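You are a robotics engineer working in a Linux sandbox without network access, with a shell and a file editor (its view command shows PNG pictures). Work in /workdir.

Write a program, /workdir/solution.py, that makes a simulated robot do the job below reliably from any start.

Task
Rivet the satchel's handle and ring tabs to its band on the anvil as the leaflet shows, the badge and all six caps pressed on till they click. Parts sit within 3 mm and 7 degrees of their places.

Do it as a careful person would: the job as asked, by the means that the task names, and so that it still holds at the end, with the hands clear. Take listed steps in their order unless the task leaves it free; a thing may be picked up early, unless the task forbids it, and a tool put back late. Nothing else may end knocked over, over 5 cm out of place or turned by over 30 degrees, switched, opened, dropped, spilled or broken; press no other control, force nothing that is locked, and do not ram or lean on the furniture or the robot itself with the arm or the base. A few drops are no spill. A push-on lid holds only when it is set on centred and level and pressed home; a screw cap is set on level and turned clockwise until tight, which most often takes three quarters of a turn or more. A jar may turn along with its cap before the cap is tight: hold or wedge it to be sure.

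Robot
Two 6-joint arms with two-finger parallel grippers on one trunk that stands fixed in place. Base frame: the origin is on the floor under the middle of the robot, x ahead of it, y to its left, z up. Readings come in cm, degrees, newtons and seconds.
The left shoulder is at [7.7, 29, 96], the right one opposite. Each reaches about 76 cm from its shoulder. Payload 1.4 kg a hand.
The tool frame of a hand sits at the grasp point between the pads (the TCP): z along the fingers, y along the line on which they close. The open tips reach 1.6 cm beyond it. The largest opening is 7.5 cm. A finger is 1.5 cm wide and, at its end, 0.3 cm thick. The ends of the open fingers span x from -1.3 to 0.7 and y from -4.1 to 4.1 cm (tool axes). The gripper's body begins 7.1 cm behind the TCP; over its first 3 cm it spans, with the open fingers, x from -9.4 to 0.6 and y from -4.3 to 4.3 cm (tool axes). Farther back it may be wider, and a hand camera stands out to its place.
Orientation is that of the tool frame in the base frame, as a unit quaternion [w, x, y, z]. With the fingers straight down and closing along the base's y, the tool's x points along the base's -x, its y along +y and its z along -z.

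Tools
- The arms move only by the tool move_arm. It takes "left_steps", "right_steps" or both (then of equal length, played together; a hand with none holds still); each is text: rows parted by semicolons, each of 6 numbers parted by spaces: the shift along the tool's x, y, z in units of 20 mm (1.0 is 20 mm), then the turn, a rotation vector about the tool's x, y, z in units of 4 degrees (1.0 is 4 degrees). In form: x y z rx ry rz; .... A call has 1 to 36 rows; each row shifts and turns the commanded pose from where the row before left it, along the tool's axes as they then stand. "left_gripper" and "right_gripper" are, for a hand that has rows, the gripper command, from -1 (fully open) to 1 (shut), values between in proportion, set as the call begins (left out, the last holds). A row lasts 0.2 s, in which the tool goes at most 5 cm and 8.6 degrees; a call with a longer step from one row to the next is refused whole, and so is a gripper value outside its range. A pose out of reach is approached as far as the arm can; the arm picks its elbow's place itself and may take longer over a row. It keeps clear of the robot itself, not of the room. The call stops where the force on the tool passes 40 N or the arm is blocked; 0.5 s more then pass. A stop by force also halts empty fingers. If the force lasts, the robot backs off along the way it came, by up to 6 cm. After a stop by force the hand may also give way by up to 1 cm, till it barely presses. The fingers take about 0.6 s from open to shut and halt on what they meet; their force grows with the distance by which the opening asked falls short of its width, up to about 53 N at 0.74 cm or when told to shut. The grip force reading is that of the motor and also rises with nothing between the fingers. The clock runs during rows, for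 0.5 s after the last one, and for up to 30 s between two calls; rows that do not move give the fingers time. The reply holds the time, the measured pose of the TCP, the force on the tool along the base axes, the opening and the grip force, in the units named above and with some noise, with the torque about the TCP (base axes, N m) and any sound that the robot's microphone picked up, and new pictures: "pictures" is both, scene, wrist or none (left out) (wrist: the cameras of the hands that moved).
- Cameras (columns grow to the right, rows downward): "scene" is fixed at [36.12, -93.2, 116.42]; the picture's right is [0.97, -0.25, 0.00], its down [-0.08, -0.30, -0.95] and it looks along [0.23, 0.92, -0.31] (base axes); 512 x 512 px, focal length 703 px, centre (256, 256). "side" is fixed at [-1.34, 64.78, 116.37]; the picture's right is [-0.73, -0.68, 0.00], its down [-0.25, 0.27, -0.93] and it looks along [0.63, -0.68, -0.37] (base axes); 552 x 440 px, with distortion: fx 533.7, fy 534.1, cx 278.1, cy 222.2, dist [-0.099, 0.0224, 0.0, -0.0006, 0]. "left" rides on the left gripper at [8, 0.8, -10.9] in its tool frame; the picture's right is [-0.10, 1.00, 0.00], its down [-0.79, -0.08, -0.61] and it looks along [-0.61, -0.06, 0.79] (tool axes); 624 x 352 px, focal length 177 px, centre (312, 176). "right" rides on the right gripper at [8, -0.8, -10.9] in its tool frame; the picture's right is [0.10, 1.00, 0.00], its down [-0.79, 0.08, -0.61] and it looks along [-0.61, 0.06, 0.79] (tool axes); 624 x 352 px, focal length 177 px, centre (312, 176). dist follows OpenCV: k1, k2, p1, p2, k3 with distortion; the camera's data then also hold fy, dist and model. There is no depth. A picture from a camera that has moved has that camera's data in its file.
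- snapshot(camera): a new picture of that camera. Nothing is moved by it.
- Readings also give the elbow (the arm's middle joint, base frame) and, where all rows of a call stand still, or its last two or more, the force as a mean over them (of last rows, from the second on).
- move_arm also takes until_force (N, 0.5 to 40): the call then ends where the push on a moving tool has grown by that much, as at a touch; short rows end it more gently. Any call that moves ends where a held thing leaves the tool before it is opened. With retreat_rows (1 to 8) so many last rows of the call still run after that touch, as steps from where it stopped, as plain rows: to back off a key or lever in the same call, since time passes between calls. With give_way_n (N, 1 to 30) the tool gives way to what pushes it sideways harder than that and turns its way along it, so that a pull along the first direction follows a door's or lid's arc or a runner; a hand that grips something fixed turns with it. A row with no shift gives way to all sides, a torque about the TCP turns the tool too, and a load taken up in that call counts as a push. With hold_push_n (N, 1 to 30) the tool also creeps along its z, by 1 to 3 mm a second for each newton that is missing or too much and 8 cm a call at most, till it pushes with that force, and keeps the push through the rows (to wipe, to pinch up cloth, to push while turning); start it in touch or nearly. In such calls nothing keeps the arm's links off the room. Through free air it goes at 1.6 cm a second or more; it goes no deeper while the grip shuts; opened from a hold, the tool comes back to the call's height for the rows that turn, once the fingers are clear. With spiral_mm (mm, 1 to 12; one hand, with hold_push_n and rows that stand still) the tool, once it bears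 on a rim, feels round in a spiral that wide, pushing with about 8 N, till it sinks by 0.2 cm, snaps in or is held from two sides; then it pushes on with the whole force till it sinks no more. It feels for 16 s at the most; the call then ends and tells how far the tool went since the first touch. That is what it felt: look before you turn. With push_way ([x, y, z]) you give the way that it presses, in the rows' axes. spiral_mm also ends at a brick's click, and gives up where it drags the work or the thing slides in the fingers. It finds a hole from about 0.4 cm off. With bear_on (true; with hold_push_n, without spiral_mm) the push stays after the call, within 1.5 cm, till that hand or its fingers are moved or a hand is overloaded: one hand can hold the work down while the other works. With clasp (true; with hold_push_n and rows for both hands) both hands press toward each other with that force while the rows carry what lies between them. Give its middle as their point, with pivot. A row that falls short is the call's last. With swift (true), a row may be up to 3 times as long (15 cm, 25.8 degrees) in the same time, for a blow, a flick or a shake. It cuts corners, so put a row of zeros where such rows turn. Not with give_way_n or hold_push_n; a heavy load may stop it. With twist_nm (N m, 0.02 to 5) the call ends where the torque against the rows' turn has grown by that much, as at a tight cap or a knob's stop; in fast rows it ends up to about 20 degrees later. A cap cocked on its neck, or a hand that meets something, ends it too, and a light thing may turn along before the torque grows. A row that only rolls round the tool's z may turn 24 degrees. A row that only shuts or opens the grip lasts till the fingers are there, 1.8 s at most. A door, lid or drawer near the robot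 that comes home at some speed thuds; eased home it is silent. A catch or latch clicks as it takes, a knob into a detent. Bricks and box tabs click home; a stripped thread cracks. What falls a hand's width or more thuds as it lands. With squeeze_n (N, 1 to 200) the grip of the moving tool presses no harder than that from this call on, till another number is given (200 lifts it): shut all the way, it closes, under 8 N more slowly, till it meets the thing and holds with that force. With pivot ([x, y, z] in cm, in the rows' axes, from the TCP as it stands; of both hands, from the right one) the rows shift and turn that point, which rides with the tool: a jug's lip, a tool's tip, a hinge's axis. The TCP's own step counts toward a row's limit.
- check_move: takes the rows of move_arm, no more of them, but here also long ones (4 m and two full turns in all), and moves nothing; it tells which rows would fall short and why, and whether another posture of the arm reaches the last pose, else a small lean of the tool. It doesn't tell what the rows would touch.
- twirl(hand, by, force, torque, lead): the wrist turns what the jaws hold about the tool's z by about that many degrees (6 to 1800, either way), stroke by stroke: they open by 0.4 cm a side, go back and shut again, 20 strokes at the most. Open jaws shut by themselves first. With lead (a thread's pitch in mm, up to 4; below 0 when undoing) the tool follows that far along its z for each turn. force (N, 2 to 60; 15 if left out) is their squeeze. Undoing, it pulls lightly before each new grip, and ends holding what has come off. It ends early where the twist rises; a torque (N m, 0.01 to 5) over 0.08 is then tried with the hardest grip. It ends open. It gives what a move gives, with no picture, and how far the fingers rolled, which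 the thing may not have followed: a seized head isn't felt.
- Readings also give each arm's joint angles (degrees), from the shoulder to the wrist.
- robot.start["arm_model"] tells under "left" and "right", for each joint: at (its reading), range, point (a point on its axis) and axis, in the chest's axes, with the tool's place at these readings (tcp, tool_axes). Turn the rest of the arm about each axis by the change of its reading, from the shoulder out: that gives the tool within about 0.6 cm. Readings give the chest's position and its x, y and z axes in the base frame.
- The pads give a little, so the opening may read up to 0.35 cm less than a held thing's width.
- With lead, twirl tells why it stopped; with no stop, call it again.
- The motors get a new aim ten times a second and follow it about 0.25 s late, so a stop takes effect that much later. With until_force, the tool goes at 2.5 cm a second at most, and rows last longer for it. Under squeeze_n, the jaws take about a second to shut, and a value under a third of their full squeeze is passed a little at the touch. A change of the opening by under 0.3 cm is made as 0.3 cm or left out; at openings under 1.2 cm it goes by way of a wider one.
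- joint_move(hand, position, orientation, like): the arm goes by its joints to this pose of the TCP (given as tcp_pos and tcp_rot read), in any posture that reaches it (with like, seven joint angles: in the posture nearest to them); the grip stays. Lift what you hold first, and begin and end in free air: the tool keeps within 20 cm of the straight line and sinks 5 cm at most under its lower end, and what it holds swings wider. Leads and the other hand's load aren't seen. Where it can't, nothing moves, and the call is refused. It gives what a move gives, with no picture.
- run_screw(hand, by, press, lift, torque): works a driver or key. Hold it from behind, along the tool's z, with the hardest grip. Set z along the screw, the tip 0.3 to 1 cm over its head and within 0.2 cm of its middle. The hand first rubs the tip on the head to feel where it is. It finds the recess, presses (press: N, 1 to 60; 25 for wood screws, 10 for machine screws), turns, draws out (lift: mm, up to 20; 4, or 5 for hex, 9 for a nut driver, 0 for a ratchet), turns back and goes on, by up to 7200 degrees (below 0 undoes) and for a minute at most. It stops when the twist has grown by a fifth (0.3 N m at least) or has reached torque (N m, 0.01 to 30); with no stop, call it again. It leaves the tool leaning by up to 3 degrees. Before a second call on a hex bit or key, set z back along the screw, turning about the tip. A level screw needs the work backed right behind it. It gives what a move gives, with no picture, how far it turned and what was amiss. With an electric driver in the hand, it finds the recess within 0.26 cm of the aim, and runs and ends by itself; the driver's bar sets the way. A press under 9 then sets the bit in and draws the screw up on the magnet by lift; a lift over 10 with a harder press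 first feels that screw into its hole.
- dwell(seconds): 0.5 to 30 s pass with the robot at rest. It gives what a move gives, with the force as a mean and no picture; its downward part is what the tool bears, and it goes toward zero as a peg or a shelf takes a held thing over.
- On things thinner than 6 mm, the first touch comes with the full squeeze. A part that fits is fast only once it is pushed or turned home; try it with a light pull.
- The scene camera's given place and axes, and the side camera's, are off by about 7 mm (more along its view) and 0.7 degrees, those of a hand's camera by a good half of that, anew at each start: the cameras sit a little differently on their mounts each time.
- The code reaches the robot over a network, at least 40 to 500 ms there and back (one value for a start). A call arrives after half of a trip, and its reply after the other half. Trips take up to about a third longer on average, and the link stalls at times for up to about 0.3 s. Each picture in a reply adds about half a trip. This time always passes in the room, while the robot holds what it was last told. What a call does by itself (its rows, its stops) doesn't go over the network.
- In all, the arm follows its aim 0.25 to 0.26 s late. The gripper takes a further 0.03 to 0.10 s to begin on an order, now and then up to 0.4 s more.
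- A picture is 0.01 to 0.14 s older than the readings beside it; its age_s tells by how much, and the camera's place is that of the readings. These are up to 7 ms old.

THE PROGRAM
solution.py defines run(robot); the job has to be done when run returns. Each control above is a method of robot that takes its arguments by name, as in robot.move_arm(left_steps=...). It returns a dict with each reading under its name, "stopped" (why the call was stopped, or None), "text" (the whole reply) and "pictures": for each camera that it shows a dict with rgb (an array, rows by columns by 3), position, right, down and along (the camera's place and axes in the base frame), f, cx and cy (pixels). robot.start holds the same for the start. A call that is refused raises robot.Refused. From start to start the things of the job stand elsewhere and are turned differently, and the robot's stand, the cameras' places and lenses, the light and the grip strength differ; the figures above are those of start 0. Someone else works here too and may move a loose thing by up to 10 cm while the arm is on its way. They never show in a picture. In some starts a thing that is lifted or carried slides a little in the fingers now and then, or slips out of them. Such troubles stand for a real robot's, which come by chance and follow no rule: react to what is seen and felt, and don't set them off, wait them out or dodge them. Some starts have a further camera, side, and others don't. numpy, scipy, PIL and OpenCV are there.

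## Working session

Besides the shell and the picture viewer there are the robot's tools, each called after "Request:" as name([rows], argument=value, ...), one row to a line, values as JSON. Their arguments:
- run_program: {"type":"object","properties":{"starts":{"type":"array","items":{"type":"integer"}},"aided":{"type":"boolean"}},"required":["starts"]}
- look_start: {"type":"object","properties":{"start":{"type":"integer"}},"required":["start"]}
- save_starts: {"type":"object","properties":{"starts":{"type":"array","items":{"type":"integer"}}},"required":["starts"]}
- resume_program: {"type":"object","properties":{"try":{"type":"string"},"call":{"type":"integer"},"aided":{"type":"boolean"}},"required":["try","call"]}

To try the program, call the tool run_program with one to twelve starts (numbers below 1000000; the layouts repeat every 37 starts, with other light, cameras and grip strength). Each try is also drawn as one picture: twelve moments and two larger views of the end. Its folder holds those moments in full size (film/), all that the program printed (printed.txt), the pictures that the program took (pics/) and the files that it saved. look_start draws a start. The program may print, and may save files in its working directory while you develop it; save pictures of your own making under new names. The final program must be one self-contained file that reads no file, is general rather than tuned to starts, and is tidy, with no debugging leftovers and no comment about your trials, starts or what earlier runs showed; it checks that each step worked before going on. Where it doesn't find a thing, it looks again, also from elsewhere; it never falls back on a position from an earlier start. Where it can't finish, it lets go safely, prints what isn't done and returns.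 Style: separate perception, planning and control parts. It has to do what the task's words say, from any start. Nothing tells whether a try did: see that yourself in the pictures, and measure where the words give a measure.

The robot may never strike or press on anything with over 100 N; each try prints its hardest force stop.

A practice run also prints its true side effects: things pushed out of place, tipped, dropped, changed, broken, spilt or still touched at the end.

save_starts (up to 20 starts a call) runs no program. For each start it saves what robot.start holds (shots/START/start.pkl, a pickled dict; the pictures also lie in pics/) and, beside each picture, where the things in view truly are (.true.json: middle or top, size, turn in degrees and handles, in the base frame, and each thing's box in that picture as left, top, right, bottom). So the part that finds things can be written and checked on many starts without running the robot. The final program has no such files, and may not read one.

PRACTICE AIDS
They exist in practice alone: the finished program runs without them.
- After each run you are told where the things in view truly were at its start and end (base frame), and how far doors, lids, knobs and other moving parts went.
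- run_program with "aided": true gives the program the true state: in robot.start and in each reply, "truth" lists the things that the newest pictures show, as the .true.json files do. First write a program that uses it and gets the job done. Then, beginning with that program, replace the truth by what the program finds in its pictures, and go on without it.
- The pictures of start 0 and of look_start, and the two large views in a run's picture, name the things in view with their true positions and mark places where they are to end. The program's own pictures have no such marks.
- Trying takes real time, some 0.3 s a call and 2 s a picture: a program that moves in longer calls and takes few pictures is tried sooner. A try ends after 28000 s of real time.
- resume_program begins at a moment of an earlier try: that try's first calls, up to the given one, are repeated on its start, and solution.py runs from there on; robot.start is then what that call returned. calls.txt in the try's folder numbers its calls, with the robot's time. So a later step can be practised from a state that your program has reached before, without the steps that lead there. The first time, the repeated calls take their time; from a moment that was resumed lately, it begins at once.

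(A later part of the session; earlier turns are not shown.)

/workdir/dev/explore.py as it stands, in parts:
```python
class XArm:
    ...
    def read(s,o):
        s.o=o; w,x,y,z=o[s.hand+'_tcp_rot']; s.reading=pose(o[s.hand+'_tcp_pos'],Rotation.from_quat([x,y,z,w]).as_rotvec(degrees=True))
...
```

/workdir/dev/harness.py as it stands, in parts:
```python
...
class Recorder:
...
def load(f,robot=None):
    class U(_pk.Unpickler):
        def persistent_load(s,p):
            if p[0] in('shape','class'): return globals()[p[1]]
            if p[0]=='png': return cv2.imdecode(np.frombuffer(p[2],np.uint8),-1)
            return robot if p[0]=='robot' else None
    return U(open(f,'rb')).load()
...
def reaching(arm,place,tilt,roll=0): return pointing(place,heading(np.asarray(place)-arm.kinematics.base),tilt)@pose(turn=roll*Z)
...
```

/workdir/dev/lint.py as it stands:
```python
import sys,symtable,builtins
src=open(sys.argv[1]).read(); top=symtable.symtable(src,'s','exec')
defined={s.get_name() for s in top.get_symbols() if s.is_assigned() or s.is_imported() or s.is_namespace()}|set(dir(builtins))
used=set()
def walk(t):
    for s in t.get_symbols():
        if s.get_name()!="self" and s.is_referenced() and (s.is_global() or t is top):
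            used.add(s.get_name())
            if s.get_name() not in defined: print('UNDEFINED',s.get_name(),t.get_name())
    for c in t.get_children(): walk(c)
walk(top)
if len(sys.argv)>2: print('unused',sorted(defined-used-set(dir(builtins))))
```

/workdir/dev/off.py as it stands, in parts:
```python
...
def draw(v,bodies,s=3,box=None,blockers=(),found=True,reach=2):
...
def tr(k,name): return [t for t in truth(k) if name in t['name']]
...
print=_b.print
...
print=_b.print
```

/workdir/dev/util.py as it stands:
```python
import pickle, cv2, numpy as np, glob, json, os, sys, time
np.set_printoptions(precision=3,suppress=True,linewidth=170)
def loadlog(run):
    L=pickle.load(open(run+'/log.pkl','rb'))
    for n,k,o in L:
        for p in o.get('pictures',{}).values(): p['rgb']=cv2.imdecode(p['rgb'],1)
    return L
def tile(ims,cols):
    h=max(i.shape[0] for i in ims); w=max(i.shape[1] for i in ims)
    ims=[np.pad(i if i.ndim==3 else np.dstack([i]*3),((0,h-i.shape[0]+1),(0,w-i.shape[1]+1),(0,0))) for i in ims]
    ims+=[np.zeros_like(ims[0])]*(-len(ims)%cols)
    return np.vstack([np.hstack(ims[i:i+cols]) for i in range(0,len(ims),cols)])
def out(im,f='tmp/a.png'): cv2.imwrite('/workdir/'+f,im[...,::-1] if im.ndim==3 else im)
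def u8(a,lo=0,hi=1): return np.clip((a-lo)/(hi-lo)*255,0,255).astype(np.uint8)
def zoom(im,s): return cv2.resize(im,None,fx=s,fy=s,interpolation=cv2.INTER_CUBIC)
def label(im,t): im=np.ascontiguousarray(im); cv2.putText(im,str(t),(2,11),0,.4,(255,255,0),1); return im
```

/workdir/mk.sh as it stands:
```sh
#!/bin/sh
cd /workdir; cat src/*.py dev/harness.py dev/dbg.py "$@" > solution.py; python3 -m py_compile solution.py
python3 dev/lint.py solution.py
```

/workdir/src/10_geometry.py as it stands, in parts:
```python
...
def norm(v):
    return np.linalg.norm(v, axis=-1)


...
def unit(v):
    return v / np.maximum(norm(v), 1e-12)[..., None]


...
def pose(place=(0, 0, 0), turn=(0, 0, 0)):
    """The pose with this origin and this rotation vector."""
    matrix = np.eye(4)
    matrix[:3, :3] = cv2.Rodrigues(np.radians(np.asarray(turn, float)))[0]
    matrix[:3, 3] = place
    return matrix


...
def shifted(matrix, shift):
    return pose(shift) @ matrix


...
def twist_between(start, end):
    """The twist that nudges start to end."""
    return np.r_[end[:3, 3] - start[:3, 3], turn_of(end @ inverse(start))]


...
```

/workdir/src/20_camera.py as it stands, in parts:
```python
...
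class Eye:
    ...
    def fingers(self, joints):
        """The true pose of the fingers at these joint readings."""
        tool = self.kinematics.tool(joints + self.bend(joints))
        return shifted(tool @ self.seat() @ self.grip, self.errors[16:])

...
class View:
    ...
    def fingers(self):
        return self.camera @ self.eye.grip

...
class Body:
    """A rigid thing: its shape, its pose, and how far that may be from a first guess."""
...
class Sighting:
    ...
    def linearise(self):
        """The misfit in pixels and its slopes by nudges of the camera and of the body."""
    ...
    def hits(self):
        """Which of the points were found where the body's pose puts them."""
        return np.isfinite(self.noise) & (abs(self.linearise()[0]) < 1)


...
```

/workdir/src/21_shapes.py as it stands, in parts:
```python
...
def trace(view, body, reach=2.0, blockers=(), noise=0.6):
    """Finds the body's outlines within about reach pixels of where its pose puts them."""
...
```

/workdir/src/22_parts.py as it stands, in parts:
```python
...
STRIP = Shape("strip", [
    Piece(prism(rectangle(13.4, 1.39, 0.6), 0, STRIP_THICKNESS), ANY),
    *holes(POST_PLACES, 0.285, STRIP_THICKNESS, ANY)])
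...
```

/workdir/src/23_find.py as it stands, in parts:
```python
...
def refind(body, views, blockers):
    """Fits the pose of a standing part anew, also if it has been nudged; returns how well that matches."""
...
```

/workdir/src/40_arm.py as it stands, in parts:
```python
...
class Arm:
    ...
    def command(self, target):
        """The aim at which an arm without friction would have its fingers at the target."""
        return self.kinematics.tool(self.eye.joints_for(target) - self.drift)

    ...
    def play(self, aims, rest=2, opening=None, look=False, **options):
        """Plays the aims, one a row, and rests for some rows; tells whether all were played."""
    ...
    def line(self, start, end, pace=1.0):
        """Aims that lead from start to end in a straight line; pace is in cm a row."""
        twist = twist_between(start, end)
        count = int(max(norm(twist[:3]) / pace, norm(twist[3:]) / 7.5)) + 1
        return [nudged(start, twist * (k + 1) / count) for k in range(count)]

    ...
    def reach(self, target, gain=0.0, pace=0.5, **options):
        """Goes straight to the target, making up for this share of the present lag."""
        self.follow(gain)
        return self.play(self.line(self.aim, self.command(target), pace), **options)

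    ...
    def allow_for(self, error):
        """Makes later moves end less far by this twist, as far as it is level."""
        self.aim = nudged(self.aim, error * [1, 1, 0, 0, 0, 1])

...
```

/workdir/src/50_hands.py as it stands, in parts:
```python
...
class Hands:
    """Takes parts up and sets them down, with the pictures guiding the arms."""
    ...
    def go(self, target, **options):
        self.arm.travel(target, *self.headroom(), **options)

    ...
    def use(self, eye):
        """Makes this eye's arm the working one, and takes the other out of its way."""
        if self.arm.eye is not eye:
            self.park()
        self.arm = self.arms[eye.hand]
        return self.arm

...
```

View /workdir/tmp/a.png

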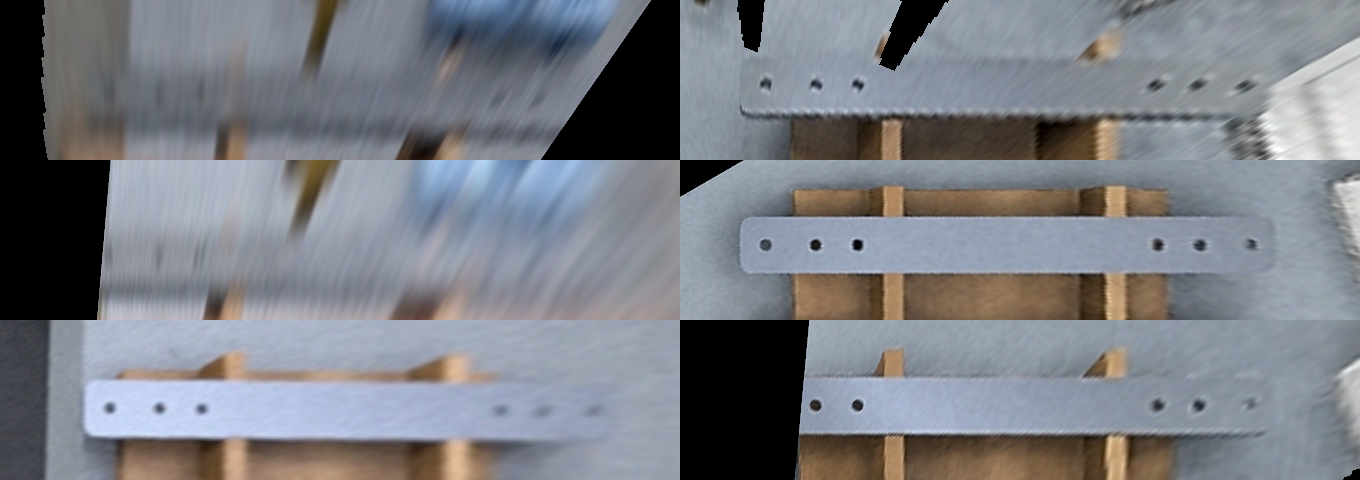

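```bash
cd /workdir && cat > tmp/t7.py <<'EOF'
exec(open('/workdir/dev/off.py').read())
S=load('/workdir/runs/036_start5/end.pkl'); V=S['V']
t=tr(5,'strip')[0]; F=pose((58.93,30.08,76.0),-20*Z)
C=[v for v in V if v.opening>3.9 and v.opening<4.3 and norm(v.fingers[:2,3]-F[:2,3])<6][:2]
ims=[]
for v in C:
    b=Body(STRIP,F); b.pose=F
    print(v.fingers[:3,3], refind(b,[v],[]), b.fits, b.place)
    s=trace(v,b,1.5); w=(s.linearise()[2][:,:3]@b.pose[:3,0])**2; h=s.hits()
    for x0,x1 in ((-14,-12.6),(-12.6,-11),(-11,-9),(-9,-7),(-7,7),(7,14)):
        m=(s.points[:,0]>x0)&(s.points[:,0]<x1); print('  ',x0,m.sum(),w[m].sum().round(),h[m].sum(),np.isfinite(s.noise[m]).sum())
    ims.append(draw(v,[b],2,(170,0,480,300)))
out(np.hstack(ims))
EOF
python3 tmp/t7.py | cut -c1-400
```

```text
[55.33 31.45 80.14] 0.9694656488549618 [0.97, 0.97] [58.82 30.16 76.02]
   -14 0 0.0 0 0
   -12.6 64 8339.0 63 64
   -11 56 2852.0 56 56
   -9 36 940.0 36 36
   -7 59 0.0 59 59
   7 47 64.0 40 47
[55.64 31.31 78.31] 0.9436619718309859 [0.5, 0.94] [58.84 30.14 76.01]
   -14 37 25081.0 34 37
   -12.6 76 15601.0 76 76
   -11 48 1934.0 48 48
   -9 32 617.0 32 32
   -7 46 0.0 46 46
   7 45 36.0 32 45
```

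View /workdir/tmp/a.png

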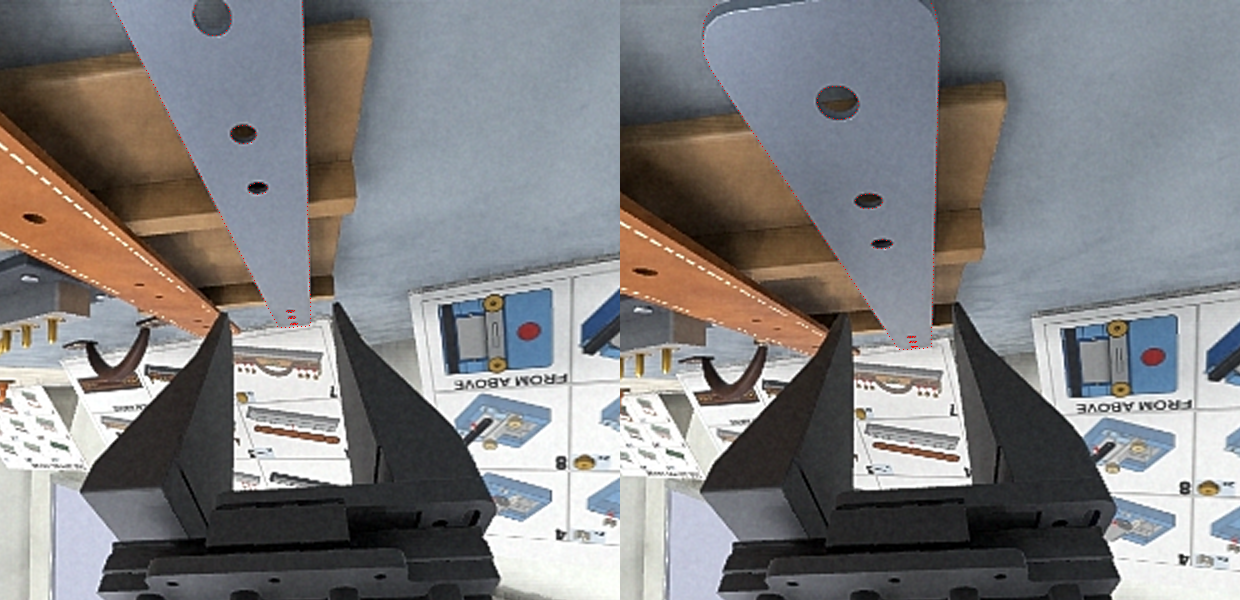

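```bash
cd /workdir && cat > dev/x7.py <<'EOF'
def run(robot):
    robot=Recorder(robot); hands=Hands(robot); rng=np.random.default_rng(1)
    for hand,place,tilt in (('left',(47,9,86),5),('right',(57,-6,86),25),('right',(42,-10,86),0)):
        arm=hands.use(hands.arms[hand].eye); base=reaching(arm,place,tilt)
        hands.go(shifted(base,3*Z))
        out_=unit((base[:3,3]-arm.kinematics.base)*[1,1,0]); side=np.cross(Z,out_)
        for mode in ('A','B5','B10','D7','S'):
            E=[]
            for trial in range(4):
                T=shifted(base,np.r_[rng.uniform(-1.5,1.5,2),0])
                arm.reach(shifted(T,(2,2,3)),0,1.5)
                for step,extra in enumerate((1.0,.6,.3,0)): arm.reach(shifted(T,(.4+extra)*Z),max(1/(step+1),.4))
                e=[]
                for attempt in range(7):
                    turn=2.4*attempt; G=shifted(T,0.03*np.sqrt(attempt)*np.array([np.cos(turn),np.sin(turn),0]))
                    above,down=arm.command(shifted(G,.5*Z)),arm.command(G)
                    rise=shifted(arm.aim,max(above[2,3]+.2-arm.aim[2,3],0)*Z)
                    if mode=='A': aims=[rise,*arm.line(rise,above,.4),*arm.line(above,down,.2)]
                    elif mode=='S': aims=[rise,*arm.line(rise,above,.4),*arm.line(above,down,.6)]
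                    else:
                        off=(side-out_)*int(mode[1:])/10; aside=shifted(above,off+.2*Z)
                        aims=[rise,aside,aside,*arm.line(aside,above,.5),*arm.line(above,down,.2)] if mode[0]=='B' else [rise,aside,aside,*arm.line(aside,down,.25)]
                    arm.play(aims)
                    t=twist_between(G,arm.fingers); arm.allow_for(max(.25,.6/(1+.5*attempt))*t); e.append([t[:3]@out_,t[:3]@side,t[2]])
                E.append(e)
            E=np.array(E); print(hand,place,mode,'first',np.sqrt((E[:,0,:2]**2).mean(0)),'2nd',np.sqrt((E[:,1,:2]**2).mean(0)),'later rms',np.sqrt((E[:,2:,:2]**2).mean((0,1))),'z',E[:,:,2].mean().round(2),E[:,:,2].std().round(2))
EOF
./mk.sh dev/x7.py
```

```text
(no output)
```

Request:
run_program(starts=[3,9], aided=true)

```text
start 3: the program ran to its end; ended at 1526 s after 724 calls; force stops 0; side effects: none; picture: runs/038_start3/film.png
truly, at the start (base frame, cm): stiffening strip middle [48.4, 37.7, 76.1], turned -6.0 degrees; leather band middle [47.7, 31.0, 76.2], turned -6.0 degrees; rivet post middle [35.2, 5.2, 74.8], turned -50.0 degrees; rivet post middle [52.8, -17.9, 74.8], turned 135.0 degrees; rivet post middle [45.5, -13.8, 76.0], turned -56.0 degrees; rivet post middle [31.9, 18.6, 74.8], turned 95.0 degrees; rivet post middle [41.0, 2.4, 74.8], turned 20.0 degrees; rivet post middle [41.4, -1.2, 74.8], turned -60.0 degrees; leather handle middle [64.1, -4.8, 76.7], turned 89.0 degrees; ring tab middle [28.3, -9.7, 75.5], turned 38.0 degrees; ring tab middle [42.6, 19.5, 75.5], turned 164.0 degrees; rivet cap middle [55.7, 7.2, 74.5], turned 13.0 degrees; rivet cap middle [34.7, -4.2, 74.5], turned 111.0 degrees; rivet cap middle [45.0, -1.6,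 75.3], turned -74.0 degrees; rivet cap middle [58.9, 10.4, 74.5], turned -16.0 degrees; rivet cap middle [30.2, -17.2, 74.5], turned 115.0 degrees
truly, at the end (base frame, cm): stiffening strip middle [48.4, 37.7, 76.1], turned -6.0 degrees; leather band middle [47.7, 31.0, 76.2], turned -6.0 degrees; rivet post middle [35.2, 5.2, 74.8], turned -50.0 degrees; rivet post middle [52.8, -17.9, 74.8], turned 135.0 degrees; rivet post middle [45.5, -13.8, 76.0], turned -56.0 degrees; rivet post middle [31.9, 18.6, 74.8], turned 95.0 degrees; rivet post middle [41.0, 2.4, 74.8], turned 20.0 degrees; rivet post middle [41.4, -1.2, 74.8], turned -60.0 degrees; leather handle middle [64.1, -4.8, 76.7], turned 89.0 degrees; ring tab middle [28.3, -9.7, 75.5], turned 38.0 degrees; ring tab middle [42.6, 19.5, 75.5], turned 164.0 degrees; rivet cap middle [55.7, 7.2, 74.5], turned 13.0 degrees; rivet cap middle [34.7, -4.2, 74.5], turned 111.0 degrees; rivet cap middle [45.0, -1.6, 75.3], turned -74.0 degrees; rivet cap middle [58.9, 10.4, 74.5], turned -16.0 degrees; rivet cap middle [30.2, -17.2, 74.5], turned 115.0 degrees

start 9: the program ran to its end; ended at 1656 s after 724 calls; force stops 0; side effects: none; picture: runs/038_start9/film.png
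truly, at the start (base frame, cm): stiffening strip middle [40.8, 40.4, 76.1], turned 7.0 degrees; leather band middle [41.6, 33.8, 76.2], turned 7.0 degrees; rivet post middle [42.7, 1.9, 74.8], turned -130.0 degrees; rivet post middle [41.6, -4.3, 74.8], turned 162.0 degrees; rivet post middle [33.8, 1.6, 74.8], turned 122.0 degrees; rivet post middle [45.4, -5.2, 75.6], turned -173.0 degrees; rivet post middle [31.4, -15.5, 74.8], turned -118.0 degrees; rivet post middle [54.4, -14.4, 74.8], turned -57.0 degrees; leather handle middle [56.2, 13.7, 76.7], turned -89.0 degrees; ring tab middle [64.2, 20.8, 75.5], turned 132.0 degrees; ring tab middle [58.9, -2.1, 75.5], turned -59.0 degrees; rivet cap middle [60.9, 2.4, 74.5], turned -132.0 degrees; rivet cap middle [41.0, 16.7, 74.5], turned -15.0 degrees; rivet cap middle [53.7, -6.0, 74.5], turned 3.0 degrees; rivet cap middle [51.8, 16.3, 74.5], turned -40.0 degrees; rivet cap middle [31.9, 12.2, 74.5], turned 161.0 degrees
truly, at the end (base frame, cm): stiffening strip middle [40.8, 40.4, 76.1], turned 7.0 degrees; leather band middle [41.6, 33.8, 76.2], turned 7.0 degrees; rivet post middle [42.7, 1.9, 74.8], turned -130.0 degrees; rivet post middle [41.6, -4.3, 74.8], turned 162.0 degrees; rivet post middle [33.8, 1.6, 74.8], turned 122.0 degrees; rivet post middle [45.4, -5.2, 75.6], turned -173.0 degrees; rivet post middle [31.4, -15.5, 74.8], turned -118.0 degrees; rivet post middle [54.4, -14.4, 74.8], turned -57.0 degrees; leather handle middle [56.2, 13.7, 76.7], turned -89.0 degrees; ring tab middle [64.2, 20.8, 75.5], turned 132.0 degrees; ring tab middle [58.9, -2.1, 75.5], turned -59.0 degrees; rivet cap middle [60.9, 2.4, 74.5], turned -132.0 degrees; rivet cap middle [41.0, 16.7, 74.5], turned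 -15.0 degrees; rivet cap middle [53.7, -6.0, 74.5], turned 3.0 degrees; rivet cap middle [51.8, 16.3, 74.5], turned -40.0 degrees; rivet cap middle [31.9, 12.2, 74.5], turned 161.0 degrees
```

```bash
cd /workdir; cat runs/038_start*/dev.txt
```

```text
left (47, 9, 86) A first [0.09 0.05] 2nd [0.11 0.08] later rms [0.08 0.09] z 0.05 0.18
left (47, 9, 86) B5 first [0.1  0.05] 2nd [0.1  0.04] later rms [0.07 0.05] z 0.39 0.11
left (47, 9, 86) B10 first [0.12 0.05] 2nd [0.07 0.04] later rms [0.1  0.05] z 0.33 0.18
left (47, 9, 86) D7 first [0.12 0.04] 2nd [0.08 0.04] later rms [0.09 0.06] z 0.3 0.09
left (47, 9, 86) S first [0.1  0.08] 2nd [0.12 0.08] later rms [0.11 0.12] z 0.17 0.21
right (57, -6, 86) A first [0.1  0.07] 2nd [0.15 0.08] later rms [0.08 0.08] z 0.07 0.21
right (57, -6, 86) B5 first [0.07 0.14] 2nd [0.05 0.07] later rms [0.05 0.08] z 0.45 0.28
right (57, -6, 86) B10 first [0.09 0.05] 2nd [0.1  0.07] later rms [0.09 0.06] z 0.33 0.35
right (57, -6, 86) D7 first [0.11 0.11] 2nd [0.1  0.08] later rms [0.06 0.06] z 0.35 0.2
right (57, -6, 86) S first [0.16 0.08] 2nd [0.12 0.1 ] later rms [0.16 0.1 ] z -0.15 0.41
right (42, -10, 86) A first [0.03 0.04] 2nd [0.1  0.05] later rms [0.09 0.06] z 0.11 0.17
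right (42, -10, 86) B5 first [0.08 0.06] 2nd [0.1  0.02] later rms [0.07 0.05] z 0.33 0.1
right (42, -10, 86) B10 first [0.13 0.06] 2nd [0.05 0.05] later rms [0.07 0.06] z 0.26 0.13
right (42, -10, 86) D7 first [0.11 0.04] 2nd [0.08 0.04] later rms [0.09 0.05] z 0.25 0.06
right (42, -10, 86) S first [0.16 0.06] 2nd [0.06 0.08] later rms [0.11 0.09] z 0.11 0.16
left (47, 9, 86) A first [0.1  0.03] 2nd [0.07 0.03] later rms [0.07 0.07] z 0.17 0.15
left (47, 9, 86) B5 first [0.07 0.03] 2nd [0.05 0.03] later rms [0.04 0.06] z 0.47 0.1
left (47, 9, 86) B10 first [0.12 0.03] 2nd [0.08 0.05] later rms [0.06 0.06] z 0.49 0.1
left (47, 9, 86) D7 first [0.08 0.08] 2nd [0.03 0.02] later rms [0.06 0.06] z 0.3 0.1
left (47, 9, 86) S first [0.03 0.05] 2nd [0.06 0.04] later rms [0.06 0.06] z 0.1 0.18
right (57, -6, 86) A first [0.09 0.06] 2nd [0.1  0.08] later rms [0.08 0.08] z -0.06 0.26
right (57, -6, 86) B5 first [0.07 0.06] 2nd [0.08 0.08] later rms [0.06 0.07] z 0.4 0.16
right (57, -6, 86) B10 first [0.15 0.07] 2nd [0.05 0.07] later rms [0.08 0.06] z 0.12 0.32
right (57, -6, 86) D7 first [0.1  0.06] 2nd [0.1  0.06] later rms [0.05 0.06] z 0.38 0.18
right (57, -6, 86) S first [0.28 0.07] 2nd [0.11 0.03] later rms [0.12 0.07] z -0.01 0.37
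right (42, -10, 86) A first [0.08 0.07] 2nd [0.04 0.04] later rms [0.06 0.05] z 0.21 0.1
right (42, -10, 86) B5 first [0.09 0.05] 2nd [0.06 0.04] later rms [0.05 0.06] z 0.35 0.09
right (42, -10, 86) B10 first [0.14 0.06] 2nd [0.07 0.04] later rms [0.03 0.06] z 0.34 0.09
right (42, -10, 86) D7 first [0.07 0.07] 2nd [0.06 0.04] later rms [0.07 0.06] z 0.16 0.07
right (42, -10, 86) S first [0.11 0.04] 2nd [0.08 0.04] later rms [0.08 0.05] z 0.14 0.14
```

```bash
cd /workdir && for k in 4 3; do awk '/^PLAN band/{f=1} /DABS band/{f=0} f' runs/037_start$k/dev.txt | grep "dab\|in hand" | cut -c1-130 | sed 's/ j \[.*//; s/ w .*T-est/ T/' | paste - - | cut -c1-210; echo; done; grep "DABS" runs/037_start3/dev.txt | tr '\n' ' '
```

```text
  in hand [0.95, 0.95, 0.95, 0.92] [-0.01  0.01  0.02 -0.33  0.15  0.32] T [ 0.15 -0.04  0.06] t0/0	  in hand [0.99] [-0.01 -0.01  0.05  0.1  -0.11 -0.07] T [0.07 0.02 0.09] t0/0
  in hand [0.99] [ 0.02  0.02 -0.06 -0.49  0.13  0.29] T [-0.04 -0.07 -0.03] t1/0	  in hand [0.97] [ 0.01  0.   -0.   -0.34  0.05  0.17] T [-0.02 -0.09  0.01] t1/0
   dab [ 0.11 -0.05 -0.04  0.11 -0.05  0.01] [-1.1  1.1  0.2]	  in hand [0.98] [-0.   -0.   -0.01 -0.21 -0.06  0.12] T [ 0.02 -0.08 -0.06] t0/1
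   dab [ 0.16 -0.19  0.12  0.19 -0.19  0.01] [0.8 0.1 0.7]	  in hand [0.99] [ 0.   -0.   -0.   -0.12  0.03  0.07] T [ 0.01 -0.09  0.04] t1/0
   dab [ 0.06 -0.11  0.1   0.1  -0.11  0.03] [ 0.3 -0.5  1.1]	  in hand [0.97] [ 0.   -0.    0.   -0.07  0.04  0.05] T [ 0.01 -0.04  0.04] t1/0
   dab [ 0.06 -0.15  0.06  0.06 -0.15  0.1 ] [-0.7  0.6  0.8]	  in hand [0.99] [-0.    0.   -0.   -0.08 -0.01  0.04] T [-0.01 -0.04 -0.01] t1/0
   dab [ 0.02 -0.08  0.09  0.04 -0.08 -0.08] [ 1.1 -0.2  1.6]	  in hand [0.98] [-0.    0.   -0.   -0.04 -0.06  0.02] T [ 0.01 -0.05 -0.03] t1/0
   dab [-0.1  -0.05  0.12 -0.09 -0.05 -0.04] [0.1 0.4 0.5]	  in hand [0.98] [ 0.   -0.    0.    0.    0.03 -0.  ] T [ 0.04 -0.07  0.03] t1/0
   dab [-0.05 -0.15 -0.02 -0.05 -0.15  0.16] [ 1.4 -0.5  1.6]	  in hand [0.98] [ 0.    0.    0.01 -0.01  0.13  0.  ] T [-0.01 -0.    0.04] t1/0
   dab [-0.07  0.05  0.1  -0.06  0.05  0.  ] [ 1.  -0.1  1.7]	  in hand [0.97] [ 0.01 -0.    0.01 -0.1   0.09  0.07] T [ 0.   -0.07 -0.02] t2/0
  in hand [0.97] [-0.    0.   -0.01  0.09 -0.01 -0.07] T [ 0.04 -0.07 -0.04] t2/0	   dab [ 0.18 -0.1  -0.02  0.19 -0.1   0.06] [ 0.4 -0.9  0.8]
  in hand [0.93, 0.93, 0.87, 0.74] [ 0.    0.01 -0.   -0.04  0.03 -0.  ] T [-0.06 -0.08 -0.03] t2/0	   dab [ 0.14  0.13 -0.39  0.14  0.13 -0.35] [ 0.3 -0.4  0.4]

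  in hand [0.98] [ 0.01  0.02 -0.03 -0.32  0.3   0.08] T [ 0.97 -0.27 -0.04] t0/0	  in hand [0.99] [-0.03 -0.02  0.13 -0.47 -0.63 -0.11] T [ 0.79 -0.24  0.06] t0/0
  in hand [0.97] [ 0.02  0.03 -0.12 -0.18  0.59  0.13] T [ 0.79 -0.21 -0.01] t1/0	  in hand [0.99] [ 0.02 -0.   -0.01 -0.23  0.01  0.04] T [ 0.71 -0.26 -0.1 ] t0/0
   dab [-0.   -0.21  0.13  0.13 -0.21  0.03] [ 0.8 -0.2  1.8]	  in hand [0.98] [-0.    0.   -0.   -0.13 -0.02  0.  ] T [ 0.76 -0.21 -0.  ] t0/0
   dab [-0.11 -0.1   0.13  0.   -0.1   0.05] [ 0.8 -0.6  2.3]	  in hand [0.99] [ 0.   -0.   -0.   -0.09 -0.05  0.04] T [ 0.75 -0.22  0.01] t0/0
   dab [ 0.03 -0.11  0.05  0.04 -0.11  0.15] [-0.4  0.1  1.5]	  in hand [0.99] [-0.   -0.   -0.   -0.01  0.08  0.02] T [ 0.8  -0.19 -0.06] t1/0
   dab [ 0.05 -0.12  0.07  0.08 -0.12  0.07] [-0.2 -0.4  0.3]	  in hand [0.98] [-0.01  0.01 -0.   -0.1   0.17 -0.05] T [ 0.75 -0.24 -0.03] t1/0
   dab [-0.15  0.07  0.1  -0.04  0.07 -0.05] [ 0.3 -0.2  1.2]	  in hand [0.99] [ 0.   -0.01 -0.01  0.08 -0.06  0.07] T [ 0.73 -0.26 -0.02] t1/0
   dab [-0.03  0.02 -0.07 -0.    0.02 -0.09] [-0.6  0.4 -0.1]	  in hand [0.97] [-0.    0.    0.    0.02  0.29 -0.01] T [ 0.8  -0.2  -0.01] t1/0
   dab [-0.   -0.04  0.04  0.03 -0.04 -0.21] [ 1.  -0.5  0.8]	  in hand [0.96] [ 0.    0.   -0.   -0.09  0.95  0.02] T [ 0.76 -0.24  0.01] t2/1
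   dab [-0.06  0.17  0.19 -0.02  0.18 -0.38] [ 0.9 -0.8  1.2]	  in hand [0.97] [-0.01  0.    0.   -0.19 -0.01 -0.01] T [ 0.72 -0.23 -0.  ] t1/0
  in hand [0.98] [ 0.02 -0.   -0.01 -0.11  0.06  0.03] T [ 0.72 -0.2  -0.03] t1/0	   dab [ 0.02 -0.16  0.17  0.12 -0.16  0.05] [-0.3  0.   1.2]
  in hand [0.95, 0.94, 0.94, 0.95] [-0.    0.   -0.01  0.    1.27 -0.02] T [ 0.75 -0.2   0.01] t2/1	   dab [-0.03  0.04 -0.39  0.05  0.03  0.17] [ 0.8 -0.6  1. ]
  in hand [0.96] [ 0.    0.   -0.01 -0.11 -0.    0.02] T [ 0.74 -0.27 -0.07] t1/0	   dab [-0.03 -0.1   0.11 -0.01 -0.09  0.04] [ 0.4 -0.2  2.5]
  in hand [0.97] [-0.   -0.    0.   -0.04  0.14  0.04] T [ 0.73 -0.2  -0.06] t1/0	   dab [ 0.03  0.05 -0.3   0.07  0.05 -0.35] [-0.5  0.3 -0.3]

  DABS post left 4   DABS post left 8   DABS post left 4   DABS post right 2   DABS post right 3   DABS post left 2   DABS strip left 10   DABS band left 12   DABS badge left 10 
```

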